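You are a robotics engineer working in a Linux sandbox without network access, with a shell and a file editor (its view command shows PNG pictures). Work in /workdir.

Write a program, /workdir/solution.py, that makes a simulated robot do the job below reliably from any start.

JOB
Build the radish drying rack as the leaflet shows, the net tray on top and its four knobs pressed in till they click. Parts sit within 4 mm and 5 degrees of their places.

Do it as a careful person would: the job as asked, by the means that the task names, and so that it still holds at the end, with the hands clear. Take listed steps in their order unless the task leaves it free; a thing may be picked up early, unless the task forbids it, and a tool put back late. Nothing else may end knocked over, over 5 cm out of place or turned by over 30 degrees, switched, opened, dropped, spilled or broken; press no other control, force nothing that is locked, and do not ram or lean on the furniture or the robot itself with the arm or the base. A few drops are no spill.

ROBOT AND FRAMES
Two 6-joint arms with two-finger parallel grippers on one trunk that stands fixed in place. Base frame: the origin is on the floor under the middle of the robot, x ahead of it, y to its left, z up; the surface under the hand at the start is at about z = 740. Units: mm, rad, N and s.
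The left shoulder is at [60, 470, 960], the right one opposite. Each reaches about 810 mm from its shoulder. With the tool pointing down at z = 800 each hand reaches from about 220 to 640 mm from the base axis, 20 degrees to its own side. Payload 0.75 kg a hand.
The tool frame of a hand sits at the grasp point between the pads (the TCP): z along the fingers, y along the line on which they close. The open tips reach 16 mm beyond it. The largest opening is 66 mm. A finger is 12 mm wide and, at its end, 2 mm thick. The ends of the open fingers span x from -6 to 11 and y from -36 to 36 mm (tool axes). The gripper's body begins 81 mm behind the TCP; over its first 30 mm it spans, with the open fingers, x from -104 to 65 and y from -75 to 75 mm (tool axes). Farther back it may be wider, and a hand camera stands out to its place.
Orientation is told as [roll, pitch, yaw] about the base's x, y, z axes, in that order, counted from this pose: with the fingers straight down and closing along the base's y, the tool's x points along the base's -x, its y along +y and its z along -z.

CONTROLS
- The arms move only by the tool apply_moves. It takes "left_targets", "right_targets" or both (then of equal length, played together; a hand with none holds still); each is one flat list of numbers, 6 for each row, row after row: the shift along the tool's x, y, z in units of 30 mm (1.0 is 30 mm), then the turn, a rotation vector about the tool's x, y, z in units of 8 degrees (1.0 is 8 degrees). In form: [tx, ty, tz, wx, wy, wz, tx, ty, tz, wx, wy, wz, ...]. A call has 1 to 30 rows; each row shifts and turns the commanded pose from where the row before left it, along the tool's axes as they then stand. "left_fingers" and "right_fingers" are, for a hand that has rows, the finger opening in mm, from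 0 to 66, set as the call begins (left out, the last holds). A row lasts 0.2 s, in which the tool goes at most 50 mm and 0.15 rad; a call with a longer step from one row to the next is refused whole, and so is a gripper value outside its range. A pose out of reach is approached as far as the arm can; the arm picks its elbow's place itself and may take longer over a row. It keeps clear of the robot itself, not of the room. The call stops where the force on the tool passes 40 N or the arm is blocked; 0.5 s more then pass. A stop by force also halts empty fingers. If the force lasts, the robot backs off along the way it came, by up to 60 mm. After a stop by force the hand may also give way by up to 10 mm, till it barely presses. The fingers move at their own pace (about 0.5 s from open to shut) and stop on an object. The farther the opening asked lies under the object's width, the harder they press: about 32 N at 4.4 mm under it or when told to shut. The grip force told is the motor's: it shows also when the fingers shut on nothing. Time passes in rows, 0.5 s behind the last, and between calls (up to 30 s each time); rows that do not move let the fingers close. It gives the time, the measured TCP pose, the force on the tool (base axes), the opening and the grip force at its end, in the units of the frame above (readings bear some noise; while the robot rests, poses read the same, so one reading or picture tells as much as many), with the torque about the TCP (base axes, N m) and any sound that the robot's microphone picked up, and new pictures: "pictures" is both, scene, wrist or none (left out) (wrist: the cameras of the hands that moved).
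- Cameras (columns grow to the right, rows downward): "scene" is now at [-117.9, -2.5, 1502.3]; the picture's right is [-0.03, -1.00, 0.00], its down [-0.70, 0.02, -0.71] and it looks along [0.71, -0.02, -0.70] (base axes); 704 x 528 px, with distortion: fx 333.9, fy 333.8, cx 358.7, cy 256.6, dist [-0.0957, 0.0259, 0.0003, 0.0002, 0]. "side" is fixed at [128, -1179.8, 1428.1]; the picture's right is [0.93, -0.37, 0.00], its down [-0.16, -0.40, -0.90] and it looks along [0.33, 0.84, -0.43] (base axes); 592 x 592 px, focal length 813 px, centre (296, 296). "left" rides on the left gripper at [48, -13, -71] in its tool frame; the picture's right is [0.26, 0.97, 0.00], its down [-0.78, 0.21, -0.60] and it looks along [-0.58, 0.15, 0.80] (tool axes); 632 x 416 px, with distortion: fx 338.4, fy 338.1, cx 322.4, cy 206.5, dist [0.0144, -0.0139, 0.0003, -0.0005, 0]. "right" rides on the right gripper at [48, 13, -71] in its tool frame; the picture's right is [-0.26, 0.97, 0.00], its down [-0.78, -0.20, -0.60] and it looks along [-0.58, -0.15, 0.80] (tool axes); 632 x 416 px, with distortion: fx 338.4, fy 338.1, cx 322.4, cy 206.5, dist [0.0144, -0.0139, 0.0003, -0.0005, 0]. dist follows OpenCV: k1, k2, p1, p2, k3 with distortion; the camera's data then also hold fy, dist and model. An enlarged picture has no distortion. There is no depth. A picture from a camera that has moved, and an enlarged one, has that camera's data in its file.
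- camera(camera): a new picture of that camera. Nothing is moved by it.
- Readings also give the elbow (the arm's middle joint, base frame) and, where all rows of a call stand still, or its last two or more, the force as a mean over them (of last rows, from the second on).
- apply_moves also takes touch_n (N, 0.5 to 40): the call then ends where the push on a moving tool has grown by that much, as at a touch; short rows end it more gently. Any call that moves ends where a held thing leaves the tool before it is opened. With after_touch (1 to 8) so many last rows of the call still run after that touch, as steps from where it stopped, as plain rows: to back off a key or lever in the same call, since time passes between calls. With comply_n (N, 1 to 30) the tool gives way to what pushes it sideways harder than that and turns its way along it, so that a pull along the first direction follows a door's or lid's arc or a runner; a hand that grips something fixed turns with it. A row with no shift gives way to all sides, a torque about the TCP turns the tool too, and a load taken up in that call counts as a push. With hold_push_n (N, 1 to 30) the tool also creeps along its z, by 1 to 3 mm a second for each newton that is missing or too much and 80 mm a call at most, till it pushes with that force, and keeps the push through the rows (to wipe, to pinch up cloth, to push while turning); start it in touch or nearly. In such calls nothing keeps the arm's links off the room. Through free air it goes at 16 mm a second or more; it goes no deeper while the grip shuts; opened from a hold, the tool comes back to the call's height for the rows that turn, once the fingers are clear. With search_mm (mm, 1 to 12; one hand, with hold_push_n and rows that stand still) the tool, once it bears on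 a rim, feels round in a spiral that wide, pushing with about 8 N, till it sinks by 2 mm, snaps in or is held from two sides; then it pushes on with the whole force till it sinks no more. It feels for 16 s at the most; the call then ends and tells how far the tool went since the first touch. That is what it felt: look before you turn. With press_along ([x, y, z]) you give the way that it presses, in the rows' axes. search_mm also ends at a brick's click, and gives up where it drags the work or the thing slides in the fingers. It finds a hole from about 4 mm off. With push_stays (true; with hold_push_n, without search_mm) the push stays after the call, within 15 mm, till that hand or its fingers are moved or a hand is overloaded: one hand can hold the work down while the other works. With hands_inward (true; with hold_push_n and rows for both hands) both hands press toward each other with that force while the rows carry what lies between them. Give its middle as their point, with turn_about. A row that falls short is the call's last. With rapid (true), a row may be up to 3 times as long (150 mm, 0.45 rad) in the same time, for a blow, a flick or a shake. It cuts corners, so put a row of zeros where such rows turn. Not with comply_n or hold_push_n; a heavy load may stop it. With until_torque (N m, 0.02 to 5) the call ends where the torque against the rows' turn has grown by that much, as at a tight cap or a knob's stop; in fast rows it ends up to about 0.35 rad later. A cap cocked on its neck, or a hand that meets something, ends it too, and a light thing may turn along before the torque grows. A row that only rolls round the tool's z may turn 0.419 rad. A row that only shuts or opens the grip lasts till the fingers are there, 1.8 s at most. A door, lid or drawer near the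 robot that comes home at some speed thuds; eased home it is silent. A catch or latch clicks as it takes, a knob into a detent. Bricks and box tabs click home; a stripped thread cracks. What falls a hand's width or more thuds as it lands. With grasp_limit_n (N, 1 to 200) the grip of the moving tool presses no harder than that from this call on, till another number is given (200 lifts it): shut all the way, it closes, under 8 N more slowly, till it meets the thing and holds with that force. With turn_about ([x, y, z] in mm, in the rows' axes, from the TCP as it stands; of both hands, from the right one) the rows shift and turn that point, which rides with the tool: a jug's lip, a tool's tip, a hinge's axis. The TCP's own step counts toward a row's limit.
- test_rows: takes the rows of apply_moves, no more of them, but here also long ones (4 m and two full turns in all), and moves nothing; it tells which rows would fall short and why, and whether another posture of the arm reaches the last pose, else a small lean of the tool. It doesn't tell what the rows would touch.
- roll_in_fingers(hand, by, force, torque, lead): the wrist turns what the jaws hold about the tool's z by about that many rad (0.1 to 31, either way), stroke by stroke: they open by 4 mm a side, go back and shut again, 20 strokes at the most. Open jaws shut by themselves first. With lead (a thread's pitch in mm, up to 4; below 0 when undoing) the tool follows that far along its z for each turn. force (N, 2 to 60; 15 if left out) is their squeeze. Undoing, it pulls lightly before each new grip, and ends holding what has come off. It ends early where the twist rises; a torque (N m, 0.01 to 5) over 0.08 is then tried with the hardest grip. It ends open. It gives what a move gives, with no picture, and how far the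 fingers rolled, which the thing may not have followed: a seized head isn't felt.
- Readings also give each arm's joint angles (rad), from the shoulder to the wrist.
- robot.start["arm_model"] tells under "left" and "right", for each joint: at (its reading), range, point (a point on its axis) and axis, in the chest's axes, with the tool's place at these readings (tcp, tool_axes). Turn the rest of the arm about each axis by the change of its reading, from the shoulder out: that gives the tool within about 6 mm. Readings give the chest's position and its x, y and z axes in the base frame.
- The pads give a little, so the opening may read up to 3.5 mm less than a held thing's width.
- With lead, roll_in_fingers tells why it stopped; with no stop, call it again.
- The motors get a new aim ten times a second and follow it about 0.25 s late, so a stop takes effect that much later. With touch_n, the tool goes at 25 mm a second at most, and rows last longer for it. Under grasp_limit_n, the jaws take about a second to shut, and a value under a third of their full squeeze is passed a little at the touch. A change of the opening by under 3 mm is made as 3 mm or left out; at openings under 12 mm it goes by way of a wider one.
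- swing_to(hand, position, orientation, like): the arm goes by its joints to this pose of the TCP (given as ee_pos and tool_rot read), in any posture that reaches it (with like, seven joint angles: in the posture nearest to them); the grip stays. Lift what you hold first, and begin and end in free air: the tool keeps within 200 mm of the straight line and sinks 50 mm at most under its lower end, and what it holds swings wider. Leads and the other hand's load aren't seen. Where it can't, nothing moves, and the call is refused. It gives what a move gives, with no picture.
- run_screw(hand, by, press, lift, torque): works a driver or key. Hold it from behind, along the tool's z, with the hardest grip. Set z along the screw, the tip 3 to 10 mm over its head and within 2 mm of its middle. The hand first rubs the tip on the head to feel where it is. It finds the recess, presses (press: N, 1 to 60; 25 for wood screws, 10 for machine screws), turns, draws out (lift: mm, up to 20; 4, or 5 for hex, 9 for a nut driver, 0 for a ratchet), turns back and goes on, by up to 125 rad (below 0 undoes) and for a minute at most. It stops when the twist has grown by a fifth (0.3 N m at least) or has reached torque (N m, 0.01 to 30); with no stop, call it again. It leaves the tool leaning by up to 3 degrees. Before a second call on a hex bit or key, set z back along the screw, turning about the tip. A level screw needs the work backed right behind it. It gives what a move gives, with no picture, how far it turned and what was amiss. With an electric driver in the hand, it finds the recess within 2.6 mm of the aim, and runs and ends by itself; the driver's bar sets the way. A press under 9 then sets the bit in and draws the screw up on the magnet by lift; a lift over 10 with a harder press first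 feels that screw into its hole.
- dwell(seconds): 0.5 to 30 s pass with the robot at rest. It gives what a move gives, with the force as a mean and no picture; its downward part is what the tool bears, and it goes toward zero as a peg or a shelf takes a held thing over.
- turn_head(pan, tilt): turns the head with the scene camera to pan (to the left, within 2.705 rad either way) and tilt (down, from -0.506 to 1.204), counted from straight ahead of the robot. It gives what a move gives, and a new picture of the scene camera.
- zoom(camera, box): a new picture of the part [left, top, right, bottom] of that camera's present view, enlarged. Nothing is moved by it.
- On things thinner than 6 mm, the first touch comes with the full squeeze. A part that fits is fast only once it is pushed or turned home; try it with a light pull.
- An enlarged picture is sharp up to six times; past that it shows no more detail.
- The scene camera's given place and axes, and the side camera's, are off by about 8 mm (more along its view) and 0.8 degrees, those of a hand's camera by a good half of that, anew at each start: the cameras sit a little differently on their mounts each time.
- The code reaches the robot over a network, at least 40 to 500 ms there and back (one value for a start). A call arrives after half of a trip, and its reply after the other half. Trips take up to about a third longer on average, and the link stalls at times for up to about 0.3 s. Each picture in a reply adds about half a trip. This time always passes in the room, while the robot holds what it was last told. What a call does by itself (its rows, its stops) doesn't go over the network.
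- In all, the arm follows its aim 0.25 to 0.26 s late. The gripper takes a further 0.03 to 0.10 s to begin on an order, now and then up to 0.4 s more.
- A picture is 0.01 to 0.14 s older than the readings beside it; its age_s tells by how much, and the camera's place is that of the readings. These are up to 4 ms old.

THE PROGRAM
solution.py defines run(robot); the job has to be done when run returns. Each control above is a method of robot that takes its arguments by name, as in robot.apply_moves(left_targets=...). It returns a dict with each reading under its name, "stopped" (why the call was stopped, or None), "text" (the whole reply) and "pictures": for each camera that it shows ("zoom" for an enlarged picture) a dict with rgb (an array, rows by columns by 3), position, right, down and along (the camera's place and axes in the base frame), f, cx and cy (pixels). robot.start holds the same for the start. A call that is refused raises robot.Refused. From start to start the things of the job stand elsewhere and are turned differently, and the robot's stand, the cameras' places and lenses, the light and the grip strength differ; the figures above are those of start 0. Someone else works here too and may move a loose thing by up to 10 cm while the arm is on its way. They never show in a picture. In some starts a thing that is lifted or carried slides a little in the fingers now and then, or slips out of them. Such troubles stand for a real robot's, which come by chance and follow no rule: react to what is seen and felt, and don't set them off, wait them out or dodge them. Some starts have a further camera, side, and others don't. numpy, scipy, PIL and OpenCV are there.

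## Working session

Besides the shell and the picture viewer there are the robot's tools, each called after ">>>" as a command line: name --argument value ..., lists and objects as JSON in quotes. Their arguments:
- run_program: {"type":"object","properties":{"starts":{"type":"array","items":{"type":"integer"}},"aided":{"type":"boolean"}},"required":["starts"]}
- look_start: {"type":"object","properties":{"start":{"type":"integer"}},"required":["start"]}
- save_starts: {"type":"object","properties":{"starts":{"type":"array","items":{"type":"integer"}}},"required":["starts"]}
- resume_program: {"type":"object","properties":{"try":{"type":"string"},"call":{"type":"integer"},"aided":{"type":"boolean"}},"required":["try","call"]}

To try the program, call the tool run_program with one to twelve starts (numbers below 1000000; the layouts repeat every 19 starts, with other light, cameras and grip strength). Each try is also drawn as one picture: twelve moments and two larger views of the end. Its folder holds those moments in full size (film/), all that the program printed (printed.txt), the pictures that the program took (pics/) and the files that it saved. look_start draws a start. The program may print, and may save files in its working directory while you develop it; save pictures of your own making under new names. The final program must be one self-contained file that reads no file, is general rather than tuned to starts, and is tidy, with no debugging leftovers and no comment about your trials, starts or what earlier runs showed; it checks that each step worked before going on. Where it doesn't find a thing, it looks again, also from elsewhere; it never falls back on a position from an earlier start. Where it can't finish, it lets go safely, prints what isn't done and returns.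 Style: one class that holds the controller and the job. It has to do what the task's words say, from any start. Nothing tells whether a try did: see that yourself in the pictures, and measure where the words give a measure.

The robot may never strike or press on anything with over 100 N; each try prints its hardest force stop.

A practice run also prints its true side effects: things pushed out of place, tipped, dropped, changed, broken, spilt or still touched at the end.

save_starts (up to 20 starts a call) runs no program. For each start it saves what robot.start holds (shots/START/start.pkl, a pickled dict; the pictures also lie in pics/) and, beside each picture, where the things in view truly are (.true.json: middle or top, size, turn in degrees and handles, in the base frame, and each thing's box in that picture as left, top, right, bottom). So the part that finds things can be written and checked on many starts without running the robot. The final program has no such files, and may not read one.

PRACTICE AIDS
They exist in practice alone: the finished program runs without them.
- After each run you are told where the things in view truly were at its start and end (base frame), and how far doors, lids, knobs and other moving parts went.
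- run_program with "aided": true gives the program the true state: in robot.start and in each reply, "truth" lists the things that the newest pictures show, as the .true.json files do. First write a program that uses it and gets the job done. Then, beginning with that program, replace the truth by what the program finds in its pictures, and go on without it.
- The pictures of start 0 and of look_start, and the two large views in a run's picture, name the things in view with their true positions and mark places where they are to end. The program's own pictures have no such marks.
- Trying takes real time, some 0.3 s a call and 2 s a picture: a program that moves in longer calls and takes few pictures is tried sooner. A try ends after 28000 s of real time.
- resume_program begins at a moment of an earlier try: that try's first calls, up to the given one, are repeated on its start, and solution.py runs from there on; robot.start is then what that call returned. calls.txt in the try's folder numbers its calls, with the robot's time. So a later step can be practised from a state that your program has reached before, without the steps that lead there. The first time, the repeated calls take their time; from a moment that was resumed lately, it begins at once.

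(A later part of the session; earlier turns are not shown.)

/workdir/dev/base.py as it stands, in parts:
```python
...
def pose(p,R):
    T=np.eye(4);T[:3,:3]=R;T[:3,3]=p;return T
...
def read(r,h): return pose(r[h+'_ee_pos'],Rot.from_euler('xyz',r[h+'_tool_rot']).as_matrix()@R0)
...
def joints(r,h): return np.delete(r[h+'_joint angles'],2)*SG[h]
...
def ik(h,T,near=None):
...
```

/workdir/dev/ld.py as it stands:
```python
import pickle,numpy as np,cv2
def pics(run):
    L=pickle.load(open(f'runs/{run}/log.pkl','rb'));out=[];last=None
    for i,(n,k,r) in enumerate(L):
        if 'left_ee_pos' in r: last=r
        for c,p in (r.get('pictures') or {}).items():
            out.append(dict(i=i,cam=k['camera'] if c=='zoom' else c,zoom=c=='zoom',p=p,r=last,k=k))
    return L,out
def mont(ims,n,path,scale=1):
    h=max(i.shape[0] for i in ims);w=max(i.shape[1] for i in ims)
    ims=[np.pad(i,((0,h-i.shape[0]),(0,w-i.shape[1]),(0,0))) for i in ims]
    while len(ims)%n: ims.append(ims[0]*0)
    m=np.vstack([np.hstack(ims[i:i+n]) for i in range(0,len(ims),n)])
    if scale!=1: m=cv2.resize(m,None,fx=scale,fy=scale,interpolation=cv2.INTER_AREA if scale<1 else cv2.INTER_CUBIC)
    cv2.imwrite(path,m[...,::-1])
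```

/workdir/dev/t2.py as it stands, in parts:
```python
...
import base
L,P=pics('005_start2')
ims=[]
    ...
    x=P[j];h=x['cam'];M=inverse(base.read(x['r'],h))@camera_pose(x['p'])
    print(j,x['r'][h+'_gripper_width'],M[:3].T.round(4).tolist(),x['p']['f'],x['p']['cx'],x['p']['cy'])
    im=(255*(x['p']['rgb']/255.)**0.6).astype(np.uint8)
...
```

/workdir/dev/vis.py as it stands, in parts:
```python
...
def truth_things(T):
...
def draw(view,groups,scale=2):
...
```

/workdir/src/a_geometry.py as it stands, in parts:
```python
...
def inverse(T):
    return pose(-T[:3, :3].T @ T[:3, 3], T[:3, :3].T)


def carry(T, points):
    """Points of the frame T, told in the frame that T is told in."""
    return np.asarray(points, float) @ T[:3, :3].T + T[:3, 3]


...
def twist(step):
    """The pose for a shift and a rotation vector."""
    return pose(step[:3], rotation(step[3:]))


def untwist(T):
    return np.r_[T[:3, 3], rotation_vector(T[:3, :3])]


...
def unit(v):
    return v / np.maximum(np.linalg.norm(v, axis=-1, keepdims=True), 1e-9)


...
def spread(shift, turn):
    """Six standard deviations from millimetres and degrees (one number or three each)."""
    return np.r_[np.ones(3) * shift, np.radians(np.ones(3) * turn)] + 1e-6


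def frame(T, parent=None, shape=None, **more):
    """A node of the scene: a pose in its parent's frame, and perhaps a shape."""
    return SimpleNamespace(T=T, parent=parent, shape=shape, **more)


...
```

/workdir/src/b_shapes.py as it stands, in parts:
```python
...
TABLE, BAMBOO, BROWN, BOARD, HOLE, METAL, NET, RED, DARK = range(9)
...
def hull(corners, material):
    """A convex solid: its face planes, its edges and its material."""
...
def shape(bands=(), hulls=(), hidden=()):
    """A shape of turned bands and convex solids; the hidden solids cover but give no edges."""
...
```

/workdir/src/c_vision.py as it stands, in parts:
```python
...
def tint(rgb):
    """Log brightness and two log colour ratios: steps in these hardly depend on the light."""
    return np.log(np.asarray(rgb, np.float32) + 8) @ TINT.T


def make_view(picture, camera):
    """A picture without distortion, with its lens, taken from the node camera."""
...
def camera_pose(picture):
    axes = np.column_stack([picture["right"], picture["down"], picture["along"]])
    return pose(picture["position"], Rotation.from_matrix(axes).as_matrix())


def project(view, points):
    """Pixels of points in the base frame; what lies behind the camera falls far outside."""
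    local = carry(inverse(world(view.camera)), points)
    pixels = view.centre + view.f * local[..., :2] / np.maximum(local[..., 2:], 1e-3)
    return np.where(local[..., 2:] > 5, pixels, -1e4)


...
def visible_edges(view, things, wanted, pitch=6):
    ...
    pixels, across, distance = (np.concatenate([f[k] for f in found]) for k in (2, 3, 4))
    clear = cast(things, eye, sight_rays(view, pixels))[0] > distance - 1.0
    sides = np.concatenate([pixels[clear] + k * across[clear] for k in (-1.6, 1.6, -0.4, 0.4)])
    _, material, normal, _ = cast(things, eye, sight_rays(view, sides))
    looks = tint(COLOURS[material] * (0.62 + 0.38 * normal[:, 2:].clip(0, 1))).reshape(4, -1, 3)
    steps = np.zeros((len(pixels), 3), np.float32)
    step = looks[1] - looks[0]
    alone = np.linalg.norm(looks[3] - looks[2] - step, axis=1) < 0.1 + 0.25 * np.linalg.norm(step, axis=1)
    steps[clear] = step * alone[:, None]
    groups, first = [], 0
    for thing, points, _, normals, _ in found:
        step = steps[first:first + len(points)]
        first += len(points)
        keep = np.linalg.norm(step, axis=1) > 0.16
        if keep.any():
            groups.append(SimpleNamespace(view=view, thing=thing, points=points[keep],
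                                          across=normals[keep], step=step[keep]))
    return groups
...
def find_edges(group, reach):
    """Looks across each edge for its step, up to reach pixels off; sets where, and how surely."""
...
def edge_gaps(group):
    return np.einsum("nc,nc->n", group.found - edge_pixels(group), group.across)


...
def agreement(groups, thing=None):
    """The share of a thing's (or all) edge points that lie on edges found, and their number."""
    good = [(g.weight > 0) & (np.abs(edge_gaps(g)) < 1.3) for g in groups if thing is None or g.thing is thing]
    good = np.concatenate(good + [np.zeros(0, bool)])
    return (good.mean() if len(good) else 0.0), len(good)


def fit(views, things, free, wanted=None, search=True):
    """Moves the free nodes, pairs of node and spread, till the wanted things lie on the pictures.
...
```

View /workdir/my/a.png

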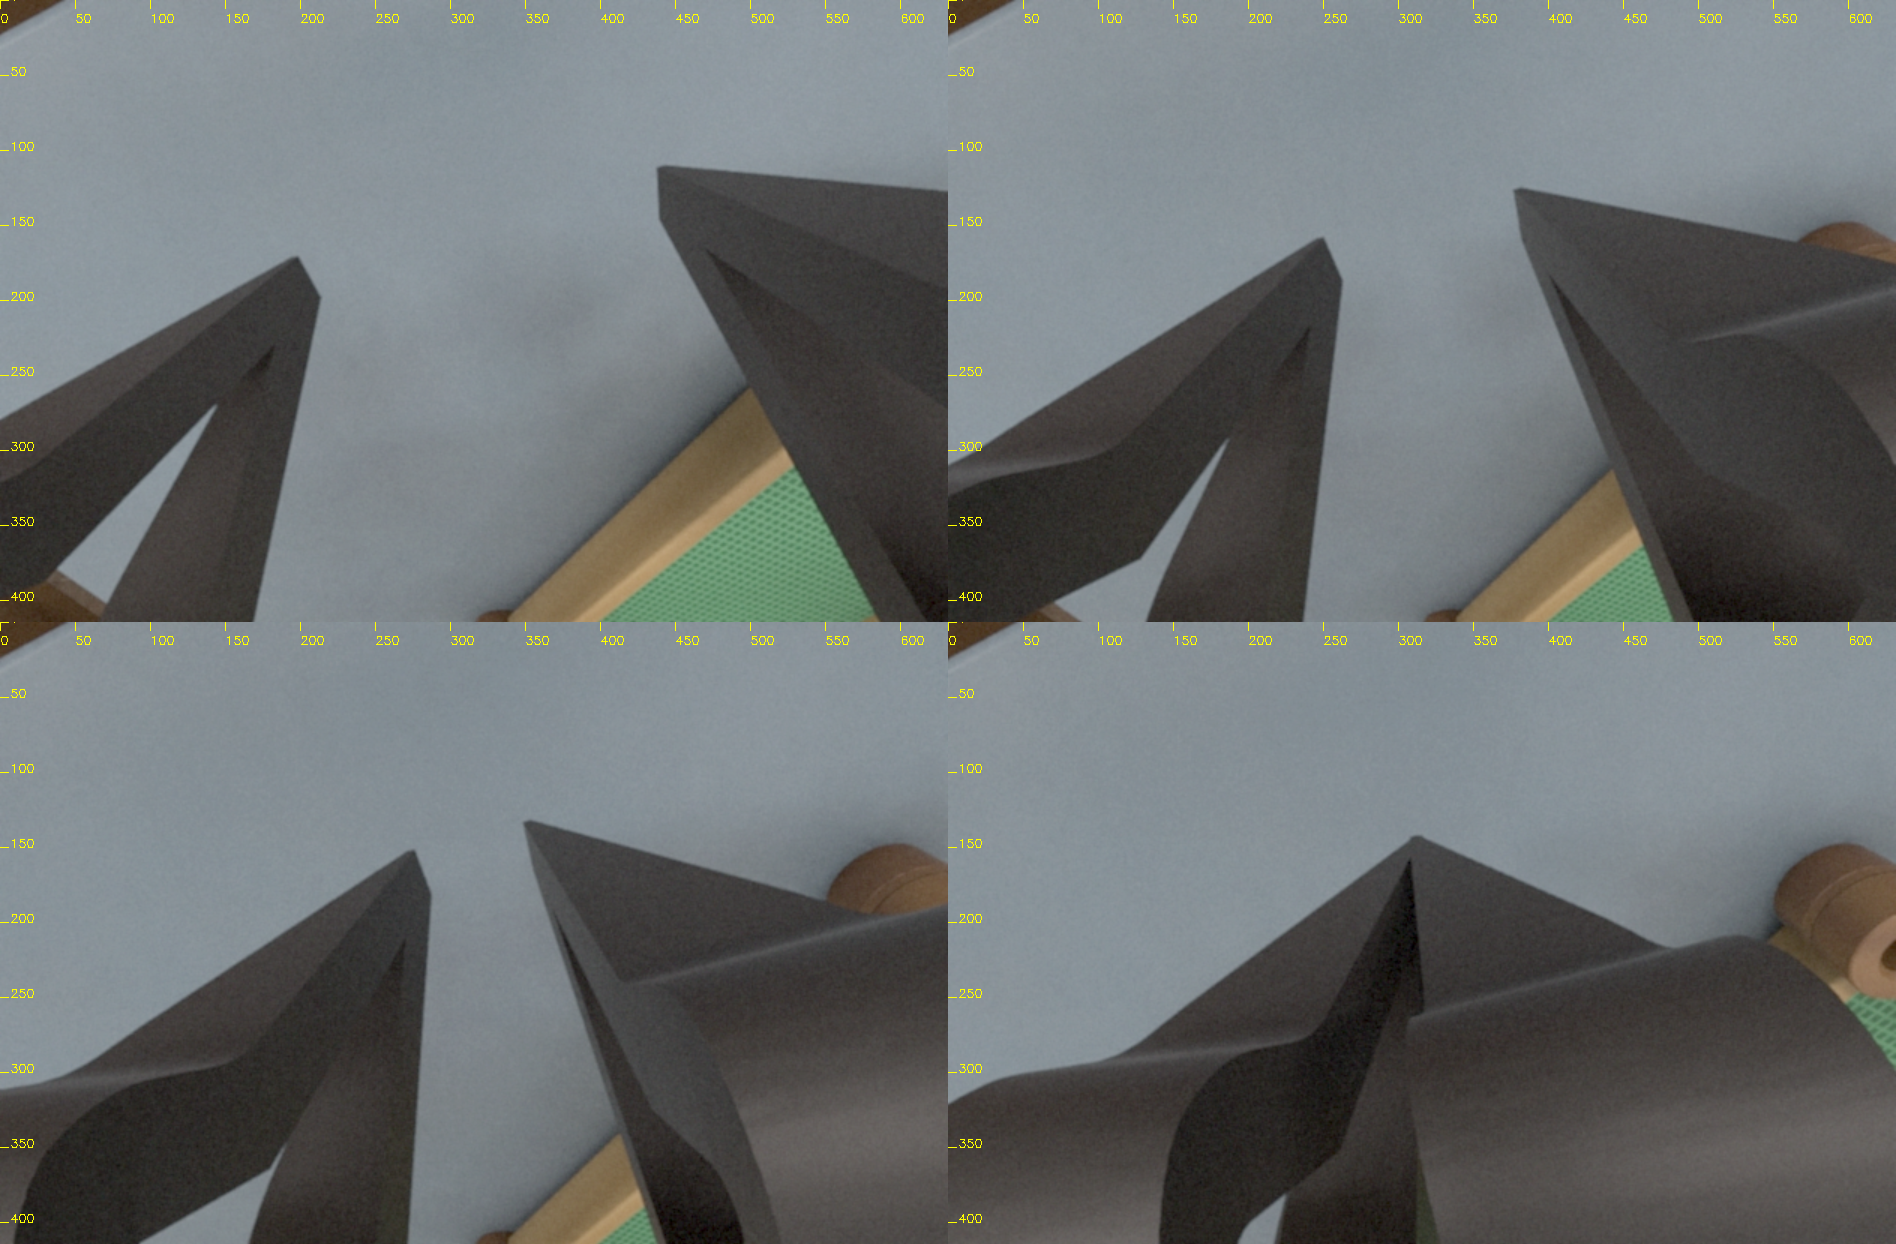

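```bash
cd /workdir; cat > dev/t3.py <<'E'
import sys; sys.path.insert(0,'dev')
from vis import *
import base
from scipy.optimize import least_squares
Ms={h:[] for h in ('left','right')}
for s in range(19):
    st=pickle.load(open(f'shots/{s}/start.pkl','rb'))
    for h in Ms: Ms[h].append(untwist(inverse(base.read(st,h))@camera_pose(st['pictures'][h])))
np.set_printoptions(precision=4)
for h in Ms: print(h,np.mean(Ms[h],0),np.std(Ms[h],0))
M=twist(np.mean(Ms['right'],0))
obs=dict(A=[(-66.1,198,171),(66.1,438,111),(-35.1,250,159),(35.1,377,126),(-20,277,153),(20,349,134)],
 B=[(-66.1,213.5,198),(66.1,439.5,146),(-35.1,263,187),(35.1,382,159),(-20,287.5,182)],
 C=[(-66.1,183,231),(66.1,470,166),(-35.1,241,217),(35.1,401,182)],
 D=[(20,414,240),(35.1,490,229),(-35.1,105,303),(-20,160,292),(-.01,240,277),(.01,308,264)],
 E=[(20,580,197),(.01,480,217),(-20,55,298),(-.01,118,289)])
def res(x):
    C=inverse(M@twist(np.r_[x[:6]]));r=list(x[:3]/4)+list(x[3:6]/.008)
    for i,o in enumerate(obs.values()):
        X=x[6+3*i:9+3*i]
        for w,u,v in o:
            p=carry(C,[X[0],w/2+np.sign(w)*X[1],X[2]]);r+=list((p[:2]/p[2]*335.9+[322,206.1]-[u,v])/(1 if i<3 else 4))
    return r
s=least_squares(res,np.r_[np.zeros(6),6,0,16,-6,0,16,0,0,0,20,0,-30,20,20,-30]);np.set_printoptions(precision=2)
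print(s.x[:3],np.degrees(s.x[3:6]));print(s.x[6:].reshape(-1,3));print(s.fun)
X=s.x
C=M@twist(X[:6])
def back(u,v,y):
    d=C[:3,:3]@np.array([(u-322)/335.9,(v-206.1)/335.9,1]);return C[:3,3]+d*(y-C[1,3])/d[1]
for y in (0,1,2,3):
  print('far edge',y,back(169,415,-33-y),back(585,415,33+y),back(236,415,-17.5-y),back(484,415,17.5+y),back(271,415,-10-y))
print('bump',[back(u,v,-11.5) for u,v in ((160,292),(100,305),(50,330),(20,370),(10,410))])
E
python3 dev/t3.py
```

```text
left [ 48.1129 -12.6193 -69.4725  -0.544   -0.4181   1.2642] [0.6562 0.8287 0.6248 0.001  0.0011 0.0008]
right [ 48.0034  12.7559 -70.1724  -0.4479  -0.5822   1.7592] [0.2649 0.2745 0.2074 0.0012 0.0012 0.0008]
[-1.32  0.28  0.21] [0.24 0.8  0.43]
[[ 10.13   0.02  11.8 ]
 [  0.61  -0.18  11.47]
 [  4.07   1.62  -6.25]
 [ 22.58   4.43 -44.52]
 [ 20.4   23.58 -40.16]]
[-0.33  0.07  0.05  0.52  1.75  0.93  0.13  0.3   0.06  0.72  0.06 -0.6   0.31  0.8  -0.75 -1.1  -0.22 -0.11  0.01  0.69  0.08 -0.3  -0.01  0.09  0.25  0.14  0.4  -0.75
  0.13 -0.61  1.16  0.08  0.6   0.33 -0.57 -0.13 -1.34  0.85 -1.55 -0.11 -0.9   0.25 -0.36  0.18 -0.22 -0.04  1.95 -0.57 -0.97 -0.21  0.6  -0.47 -0.25  0.99  0.01 -0.  ]
far edge 0 [-10.9  -33.   -42.53] [ -7.93  33.   -51.32] [ -7.4  -17.5  -45.66] [ 11.02  17.5  -56.76] [ -4.26 -10.   -47.73]
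far edge 1 [-12.22 -34.   -41.9 ] [-10.52  34.   -50.45] [ -9.32 -18.5  -44.81] [  4.97  18.5  -54.57] [ -6.71 -11.   -46.68]
far edge 2 [-13.55 -35.   -41.28] [-13.11  35.   -49.58] [-11.24 -19.5  -43.96] [ -1.07  19.5  -52.38] [ -9.15 -12.   -45.63]
far edge 3 [-14.88 -36.   -40.66] [-15.7   36.   -48.71] [-13.16 -20.5  -43.11] [ -7.12  20.5  -50.18] [-11.6  -13.   -44.58]
bump [array([ 25.34, -11.5 , -47.24]), array([ 30.63, -11.5 , -52.73]), array([ 32.95, -11.5 , -56.47]), array([ 33.03, -11.5 , -59.27]), array([ 32.06, -11.5 , -61.16])]
```

```bash
cd /workdir; cat >> dev/vis.py <<'E'
MOUNT={'left':twist([48,-12.7,-70,-0.544,-0.4181,1.2642]),'right':twist([48,12.7,-70,-0.4479,-0.5822,1.7592])}
F=dict(x0=-1.5,x1=8.,zt=14.5,t=1.3,xn=20.5,xo=19.5,xf=-19,yi=4.3,yo=25,zb=-41)
def finger(s,f=F):
    f=SimpleNamespace(**f)
    c=[(x,s*y,f.zt) for x in (f.x0,f.x1) for y in (0,f.t)]+[(f.xn,s*f.yi,f.zb),(f.xo,s*f.yo,f.zb),(f.xf,s*f.yi,f.zb),(f.xf+1,s*f.yo,f.zb)]
    k=[(x,s*y,z) for x,z in ((20,-38),(29,-47),(33,-55),(30,-66),(-22,-41),(-30,-66)) for y in (2,30)]
    return shape([],[hull(c,DARK)],[hull(k,DARK)])
def hand_frames(T,M,w,f=F):
    hand=frame(T);cam=frame(M.copy(),hand)
    return hand,cam,[frame(pose([0,s*w/2,0]),hand,finger(s,f),kind='finger',s=s) for s in (-1,1)]
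E
cat > dev/t4.py <<'E'
import sys; sys.path.insert(0,'dev')
from vis import *
from ld import pics,mont
import base
from scipy.optimize import least_squares
L,P=pics('005_start2')
sets=[('left',[(P[j]['p'],P[j]['r']['left_gripper_width']) for j in range(37,44)]),('right',[(P[j]['p'],P[j]['r']['right_gripper_width']) for j in range(71,78)])]
for s in range(19):
    st=pickle.load(open(f'shots/{s}/start.pkl','rb'))
    for h in ('left','right'): sets.append((h,[(st['pictures'][h],st[h+'_gripper_width'])]))
def segs(f):
    return np.array([[(f['x1'],f['t'],f['zt']),(f['xo'],f['yo'],f['zb'])],[(f['x0'],0,f['zt']),(f['xf'],f['yi'],f['zb'])],[(f['x1'],0,f['zt']),(f['x0'],0,f['zt'])]])
FR=[np.linspace(.03,.75,16),np.linspace(.03,.8,16),np.linspace(.15,.85,8)]
def pts(f,s,w):
    S=segs(f);p=np.concatenate([a+np.outer(t,b-a) for (a,b),t in zip(S,FR)]);t=np.concatenate([np.tile(b-a,(len(t),1)) for (a,b),t in zip(S,FR)])
    return p*[1,s,1]+[0,s*w/2,0],t*[1,s,1]
data=[]
for h,pl in sets:
    cam=frame(MOUNT[h].copy());vs=[(make_view(p,cam),w) for p,w in pl];data.append([h,cam,vs])
f=dict(F);keys=['x0','x1','zt','t','xo','xf','yi','yo']
for it,reach in enumerate((25,15,8,4,3,3)):
    G_=[]
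    for d,(h,cam,vs) in enumerate(data):
        for v,w in vs:
            for s in (-1,1):
                p,t=pts(f,s,w);px=project(v,p);al=unit(project(v,p+.01*t)-px);n=al[:,::-1]*(1,-1)
                c=project(v,np.array([3,s*(w/2+5),-8.]));n*=np.sign(((px-c)*n).sum(1))[:,None]
                g=SimpleNamespace(view=v,thing=frame(np.eye(4)),points=p,across=n,step=np.tile(tint(COLOURS[TABLE])-tint(COLOURS[DARK]),(len(p),1))*np.float32([1,.2,.2]));find_edges(g,reach);G_.append((d,s,w,g))
    def res(x):
        ff=dict(f,**dict(zip(keys,x[:8])));r=[]
        for d,D in enumerate(data): D[1].T=MOUNT[D[0]]@twist(x[8+6*d:14+6*d])
        for d,s,w,g in G_: g.points=pts(ff,s,w)[0];r.append(edge_gaps(g)*g.weight)
        return np.concatenate(r+[(x[8:].reshape(-1,6)/spread((2,2,4),.45)).ravel()*.7])
    if it==0: x=np.r_[[f[k] for k in keys],np.zeros(6*len(data))]
    from scipy.sparse import lil_matrix
    Sp=lil_matrix((len(G_)*40+6*len(data),len(x)));
    for i,(d,*_) in enumerate(G_): Sp[40*i:40*i+40,:8]=1;Sp[40*i:40*i+40,8+6*d:14+6*d]=1
    for k in range(6*len(data)): Sp[len(G_)*40+k,8+k]=1
    sol=least_squares(res,x,loss='soft_l1',f_scale=reach/5,jac_sparsity=Sp,x_scale=np.r_[np.ones(8),np.tile([1,1,1,.01,.01,.01],len(data))],max_nfev=25);x=sol.x;res(x)
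    f.update(zip(keys,x[:8]));print({k:round(float(v),2) for k,v in f.items()},np.median(np.abs(sol.fun)))
X=x[8:].reshape(-1,6)*[1,1,1,57.3,57.3,57.3];print(X[:8]);print(X.mean(0),X.std(0),np.abs(X).max(0))
pickle.dump({h:c.T for h,c,_ in data[:2]},open('my/mount2.pkl','wb'))
E
python3 dev/t4.py
```

```text
{'x0': -1.97, 'x1': 7.91, 'zt': 17.73, 't': 1.82, 'xn': 20.5, 'xo': 18.82, 'xf': -23.97, 'yi': 6.04, 'yo': 28.18, 'zb': -41.0} 0.27144021944382485
{'x0': -1.48, 'x1': 8.43, 'zt': 15.7, 't': 1.9, 'xn': 20.5, 'xo': 19.82, 'xf': -22.35, 'yi': 5.9, 'yo': 26.72, 'zb': -41.0} 0.12660286222817574
{'x0': -1.23, 'x1': 8.7, 'zt': 15.18, 't': 1.98, 'xn': 20.5, 'xo': 20.04, 'xf': -21.69, 'yi': 5.74, 'yo': 26.47, 'zb': -41.0} 0.09381560171807807
{'x0': -1.17, 'x1': 8.73, 'zt': 15.02, 't': 1.98, 'xn': 20.5, 'xo': 20.07, 'xf': -21.28, 'yi': 5.57, 'yo': 26.39, 'zb': -41.0} 0.08037584329564007
{'x0': -1.16, 'x1': 8.75, 'zt': 14.89, 't': 1.98, 'xn': 20.5, 'xo': 20.06, 'xf': -21.04, 'yi': 5.46, 'yo': 26.31, 'zb': -41.0} 0.07823839554354861
{'x0': -1.15, 'x1': 8.76, 'zt': 14.89, 't': 1.98, 'xn': 20.5, 'xo': 20.07, 'xf': -21.03, 'yi': 5.46, 'yo': 26.3, 'zb': -41.0} 0.0771524631001646
[[ -1.69   2.16  -1.66  -0.3    0.34   0.15]
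 [ -0.2   -0.57   2.96   0.13   0.41   0.2 ]
 [  5.15  -1.19  -2.46   0.41   0.71  -0.14]
 [  1.03   0.71  -4.21  -0.11   0.07  -0.58]
 [ -1.57  -0.84 -13.12   0.21   0.24   0.38]
 [  2.13  -3.14  -9.8    0.26   0.04  -0.2 ]
 [ -1.68   2.09  -1.64  -0.37   0.32   0.17]
 [ -0.03  -0.72   3.04   0.04   0.3    0.16]]
[ 0.23  0.18 -0.76 -0.04 -0.03  0.01] [2.3  2.75 5.75 0.29 0.35 0.26] [ 5.82  6.24 13.12  0.77  0.79  0.6 ]
```

```bash
cd /workdir; python3 - <<'E'
import re
s=open('dev/vis.py').read()
s=s.replace("F=dict(x0=-1.5,x1=8.,zt=14.5,t=1.3,xn=20.5,xo=19.5,xf=-19,yi=4.3,yo=25,zb=-41)","F=dict(x0=-1.15,x1=8.76,zt=14.9,t=2.0,xn=21.5,xo=20.07,xf=-21.03,yi=5.46,yo=26.3,zb=-41)")
open('dev/vis.py','w').write(s)
s=open('src/b_shapes.py').read()
open('src/b_shapes.py','w').write(s)
s=open('src/c_vision.py').read()
s=s.replace("""    steps[clear] = step * alone[:, None]
""","""    plain = (material.reshape(4, -1)[0] == BAMBOO) & (material.reshape(4, -1)[1] == BAMBOO)
    steps[clear] = step * (alone & ~plain)[:, None]
""")
open('src/c_vision.py','w').write(s)
E
cat > dev/t5.py <<'E'
import sys; sys.path.insert(0,'dev')
from vis import *
from ld import pics,mont
import base
L,P=pics('005_start2')
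th=truth_things(L[3][2]['truth'])
cam=frame(camera_pose(P[5]['p']))
V=[make_view(x['p'],cam) for x in P[5:11]]
gs,d=fit(V,th,[(cam,spread(8,.8))])
free=[(cam,spread(8,.8))]+[(o,spread((.4,.4,.05),(.02,.02,.4)) if o.kind!='knob' else spread(1,3)) for o in th if o.parent is None]
gs,d=fit(V,th,free,search=False);print(agreement(gs))
M=pickle.load(open('my/mount2.pkl','rb'))
ims=[];out=[];views=list(V)
for j,x in enumerate(P):
    if x['zoom'] or x['cam'] not in M or j<11: continue
    h=x['cam'];Tr=camera_pose(x['p'])@inverse(MOUNT[h]);Tr2=base.read(x['r'],h)
    hand,c,fing=hand_frames(Tr2.copy(),M[h],x['r'][h+'_gripper_width'])
    vs=[make_view(x['p'],c)];t=time.time()
    gs,d=fit(vs,th+fing,[(hand,spread(6,2.5))],wanted=th)
    if j+1<len(P) and P[j+1]['zoom'] and j not in (36,70): vs.append(make_view(P[j+1]['p'],c))
    gs,d=fit(vs,th+fing,[(hand,spread(3,1))],wanted=th,search=False)
    q=base.joints(x['r'],h);qr=base.ik(h,Tr2,q);qt=base.ik(h,hand.T,q)
    e=untwist(inverse(Tr2)@hand.T)
    print(j,h[0],'%.2f %d'%agreement(gs),'%.1fs'%(time.time()-t),'dp',(hand.T-Tr2)[:3,3].round(1),'dR',np.degrees(e[3:]).round(1),'q',q.round(1),'dq',np.degrees(qt-qr).round(1) if qt is not None else None, 'sd %.1f'%d[0,:3].max())
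    ims.append(draw(vs[0],gs,1));out.append((h,Tr2,hand.T,q,agreement(gs),d))
    if agreement(gs)[0]>.5: 
        for v in vs: v.fing=fing;v.hand=hand
        views+=vs
mont(ims[:20:2]+ims[21:41:4],4,'my/a.png',.8)
pickle.dump(out,open('my/err2.pkl','wb'));pickle.dump((views,th),open('my/views2.pkl','wb'))
E
python3 dev/t5.py
```

```text
(np.float64(0.895216824865066), 5373)
11 l 0.43 1967 0.9s dp [ 1.1 -3.7 -0.7] dR [ 2.8 -2.3 -4.5] q [-0.1  0.1  1.9 -0.   1.1  0. ] dq [ 1.  -1.1  1.7 -3.2 -2.9 -2.1] sd 0.7
13 l 0.48 1946 0.6s dp [ 0.8 -6.7  0.9] dR [ 1.3 -1.8 -5.4] q [-0.1  0.2  1.9 -0.   1.   0. ] dq [-0.3 -0.9  1.2 -1.5 -2.1 -4.9] sd 0.5
15 l 0.77 1151 0.7s dp [ 0.8 -1.8 -0.5] dR [-2.2 -3.3 -4.1] q [-0.1  0.3  1.6 -0.   1.2  1.6] dq [ 1.3 -1.2  2.  -3.6 -3.1 -1.4] sd 0.4
16 l 0.66 801 0.6s dp [-0.5 -0.7 -0.6] dR [ 2.4  3.2 -4.1] q [-0.1  0.3  1.6 -0.   1.2 -1.6] dq [ 1.4 -1.5  2.5 -3.5 -3.3 -1.4] sd 1.1
17 l 0.65 755 0.6s dp [ 2.9 -0.9  1. ] dR [-3.6  0.5 -3.8] q [-0.1  0.4  1.5 -0.   1.3  2.8] dq [ 1.3 -0.7  1.  -3.4 -2.1 -1.5] sd 0.8
18 l 0.64 987 0.5s dp [0.7 2.7 2. ] dR [-2.8  1.3 -5.3] q [-0.1  0.2  1.8 -0.   0.8  2.8] dq [ 1.5 -1.   1.7 -3.9 -2.7 -1.1] sd 0.4
19 l 0.56 1695 0.7s dp [0.3 7.6 3.9] dR [-0.8  2.  -6.1] q [-0.1  0.   2.2 -0.1  0.2  2.8] dq [ 1.4 -0.9  1.3 -5.3 -2.5  0.1] sd 0.5
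21 l 0.76 664 0.7s dp [0.7 4.2 5. ] dR [-2.2 -0.9 -5.8] q [-0.1  0.   2.1 -0.   0.5  1.6] dq [ 1.2 -1.1  1.2 -3.3 -2.2 -1.8] sd 1.1
22 l 0.57 741 0.6s dp [-0.5  3.8  3. ] dR [ 2.4  0.9 -5.8] q [-0.1  0.   2.1 -0.   0.5 -1.6] dq [ 1.1 -1.2  1.9 -3.2 -3.  -1.9] sd 1.4
23 l 0.58 548 0.5s dp [ 0.4 -0.   2.3] dR [ 1.1 -2.5 -5.8] q [-0.1 -0.2  2.4 -0.   0.6  0. ] dq [ 0.8 -1.3  1.6 -2.7 -2.8 -2.8] sd 0.8
24 l 0.48 2026 0.6s dp [ 0.5 -1.8 -3.5] dR [ 4.1 -1.8 -2.3] q [-0.1  0.6  1.2 -0.   1.8  0. ] dq [ 1.4 -1.   2.1 -3.5 -2.8 -1.6] sd 0.9
26 l 0.64 160 0.2s dp [-1.2 -5.3 -4.2] dR [-1.   3.2 -3.7] q [-0.3  0.2  1.9  0.4  1.2 -2. ] dq [ 0.8  0.2 -0.3 -3.4 -0.6 -1.7] sd 2.5
27 l 0.82 778 0.5s dp [4.1 1.5 3.7] dR [-3.7 -2.  -4.1] q [ 0.2  0.2  1.9 -0.5  1.2  2. ] dq [ 1.4 -1.2  1.6 -3.4 -2.4 -1.4] sd 1.0
28 l 0.69 664 0.6s dp [ 1.2 -4.2 -0.4] dR [ 3.3 -2.2 -3.2] q [-0.1  0.   1.6 -0.   1.6  0. ] dq [ 1.1 -1.2  1.6 -3.3 -2.6 -1.9] sd 1.8
29 l 0.95 772 0.6s dp [-3.3 -4.7  0.8] dR [ 3.5 -2.5 -3. ] q [-0.9  0.6  0.9 -0.   1.6 -0. ] dq [ 0.7 -2.   3.4 -3.5 -3.9 -2.2] sd 0.8
30 l 0.74 1177 0.7s dp [-3.4 -4.1  0.1] dR [ 3.5 -2.7 -3.5] q [-0.9  0.7  0.9 -0.   1.5 -0. ] dq [ 0.7 -2.3  4.3 -3.5 -4.8 -2.3] sd 0.4
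32 l 0.97 572 0.5s dp [ 0.  -2.2  4.2] dR [ 1.8 -2.5 -5.5] q [-0.9  0.4  1.6 -0.   0.7  0. ] dq [ 0.6 -1.1  1.8 -3.2 -3.2 -2.5] sd 0.5
33 l 0.91 594 0.6s dp [ 0.2 -0.9  4.9] dR [-2.8  1.5 -5.3] q [-0.9  0.7  1.1 -0.   0.8  2.8] dq [ 0.7 -1.5  2.7 -3.3 -3.6 -2.4] sd 0.5
34 l 0.95 647 0.6s dp [ 0.3 -1.1  5.2] dR [-2.4 -2.1 -5.2] q [-0.9  0.7  1.1  0.   0.8  1.6] dq [ 0.7 -1.5  2.6 -3.3 -3.5 -2.4] sd 0.7
35 l 0.53 762 0.7s dp [-0.5 -5.4 -1.8] dR [ 2.5 -2.7 -4.9] q [-0.1  0.1  1.9 -0.   1.1  0. ] dq [ 0.5 -1.5  2.5 -2.8 -3.8 -3.1] sd 1.4
36 l 0.72 274 0.3s dp [ 0.4  2.3 -0. ] dR [ 2.4 -2.2 -5.5] q [ 0.   0.1  2.4 -0.   0.6  0. ] dq [ 2.2 -0.9  1.5 -4.8 -2.7  0.8] sd 0.9
45 r 0.73 570 0.4s dp [-0.9 -4.1 -0.9] dR [0.3 3.4 4.6] q [ 0.1  0.2  1.8  0.   1.2 -0. ] dq [-0.5  1.9 -2.5 -0.3  4.   4.3] sd 1.0
47 r 0.73 442 0.4s dp [ 1.5 -1.1 -1.1] dR [0.8 3.9 4.5] q [ 0.1  0.3  1.8  0.   1.1 -0. ] dq [ 0.1  2.6 -3.8 -0.7  5.1  5. ] sd 0.8
49 r 0.92 269 0.3s dp [-1.7 -2.  -0.8] dR [ 3.4 -1.   4.6] q [0.1 0.4 1.5 0.  1.3 1.6] dq [ 0.1  1.9 -2.9 -0.9  4.4  4.9] sd 1.6
50 r 0.90 805 0.5s dp [ 0.1 -1.8 -0.5] dR [-4.   0.7  4.7] q [ 0.1  0.4  1.5  0.   1.3 -1.6] dq [ 0.   2.7 -4.1 -0.5  5.5  4.8] sd 0.7
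51 r 0.91 452 0.4s dp [-0.1 -1.  -0.6] dR [ 0.5 -4.2  4.6] q [0.1 0.5 1.3 0.  1.3 2.8] dq [ 0.2  3.  -4.8 -0.9  5.9  5. ] sd 0.8
52 r 0.86 428 0.4s dp [ 1.6  0.1 -4.7] dR [ 0.6 -4.1  4.3] q [0.1 0.3 1.7 0.  0.8 2.8] dq [ 0.3  2.7 -4.1 -1.   5.5  5.2] sd 0.8
53 r 0.86 738 0.5s dp [ 3.1  0.3 -9.1] dR [ 1.3 -3.6  4.4] q [0.1 0.1 2.1 0.  0.3 2.8] dq [-0.1  2.3 -3.   0.3  4.5  4. ] sd 0.7
55 r 0.95 241 0.3s dp [-0.1  0.  -8.3] dR [ 3.  -0.5  3.8] q [0.1 0.1 2.  0.  0.5 1.6] dq [ 0.2  1.8 -1.9 -1.   3.1  4.9] sd 1.7
56 r 0.90 609 0.6s dp [ 2.7  0.4 -7.1] dR [-3.9  0.1  4.4] q [ 0.1  0.1  2.   0.   0.5 -1.6] dq [-0.   2.5 -3.3  0.   4.7  4.4] sd 0.7
57 r 0.89 338 0.3s dp [ 1.  -0.2 -5.4] dR [0.4 3.6 4.4] q [ 0.1 -0.1  2.3  0.   0.6 -0. ] dq [ 0.2  2.4 -2.5 -0.7  3.7  5.2] sd 1.0
58 r 0.74 535 0.4s dp [-0.3 -2.1  4.9] dR [0.9 3.7 5.1] q [ 0.1  0.7  1.   0.   1.9 -0. ] dq [ 0.1  3.2 -5.6 -0.8  6.2  4.9] sd 1.1
60 r 0.84 873 0.5s dp [-0.6  2.2  2.2] dR [-4.  -0.6  4.6] q [-0.1  0.3  1.7  0.5  1.3 -2. ] dq [ 0.4  2.2 -3.5 -0.8  5.   5.7] sd 1.1
61 r 0.99 81 0.2s dp [-1.4 -2.8  1.6] dR [ 2.3 -3.1  4.8] q [ 0.3  0.3  1.7 -0.4  1.3  1.9] dq [ 0.7  1.6 -1.8 -1.8  3.8  5.9] sd 2.7
62 r 0.88 395 0.4s dp [-0.7 -3.1 -1.5] dR [0.7 3.5 4.9] q [ 0.1  0.2  1.4  0.   1.6 -0. ] dq [-0.1  2.2 -2.7 -0.6  3.9  4.7] sd 1.8
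63 r 0.95 706 0.6s dp [ 2.2 -8.9  0.1] dR [0.8 3.4 4.9] q [ 0.8  0.3  1.4  0.   1.4 -0. ] dq [-0.7  1.5 -2.2 -0.7  4.2  4.2] sd 1.0
64 r 0.82 1331 0.7s dp [ 1.9 -8.3 -0.1] dR [0.8 3.4 4.7] q [ 0.8  0.4  1.4  0.   1.3 -0. ] dq [-0.6  1.4 -2.3 -0.7  4.2  4.3] sd 0.5
66 r 0.94 686 0.6s dp [ 3.8 -5.6 -4.9] dR [0.  3.6 4.4] q [ 0.8  0.2  1.9  0.   0.6 -0. ] dq [-1.   1.7 -2.5  0.7  4.4  2.9] sd 0.5
67 r 0.91 610 0.5s dp [ 3.2 -6.5 -5.7] dR [ 1.2 -3.5  4.5] q [0.8 0.4 1.5 0.  0.7 2.8] dq [-0.9  1.6 -2.8  0.8  4.9  3.1] sd 0.5
68 r 0.91 518 0.4s dp [ 3.  -6.2 -5. ] dR [3.5 0.1 4.4] q [0.8 0.4 1.5 0.  0.7 1.6] dq [-0.9  1.5 -2.7  0.8  4.7  3. ] sd 0.7
69 r 0.80 351 0.3s dp [ 0.9 -2.2 -1.9] dR [0.6 3.6 4.6] q [ 0.1  0.2  1.7  0.   1.2 -0. ] dq [-0.1  2.5 -3.1 -0.5  4.3  4.7] sd 1.2
70 r 0.95 75 0.2s dp [-4.8 -2.7  0.9] dR [-1.1  3.4  3.2] q [-0.   0.2  2.4  0.   0.6 -0. ] dq [-1.4  0.9 -1.5  1.7  4.1  0.4] sd 2.5
79 r 0.90 310 0.3s dp [ 0.5 -0.3 -1.6] dR [0.8 3.5 4.7] q [-0.   0.1  2.   0.   1.  -0. ] dq [ 0.3  2.3 -2.7 -0.7  3.9  5.4] sd 1.2
80 r 0.91 310 0.3s dp [ 0.3 -0.2 -1.9] dR [0.8 3.4 4.7] q [-0.   0.1  2.   0.   1.  -0. ] dq [ 0.3  2.3 -2.6 -0.7  3.7  5.4] sd 1.2
```

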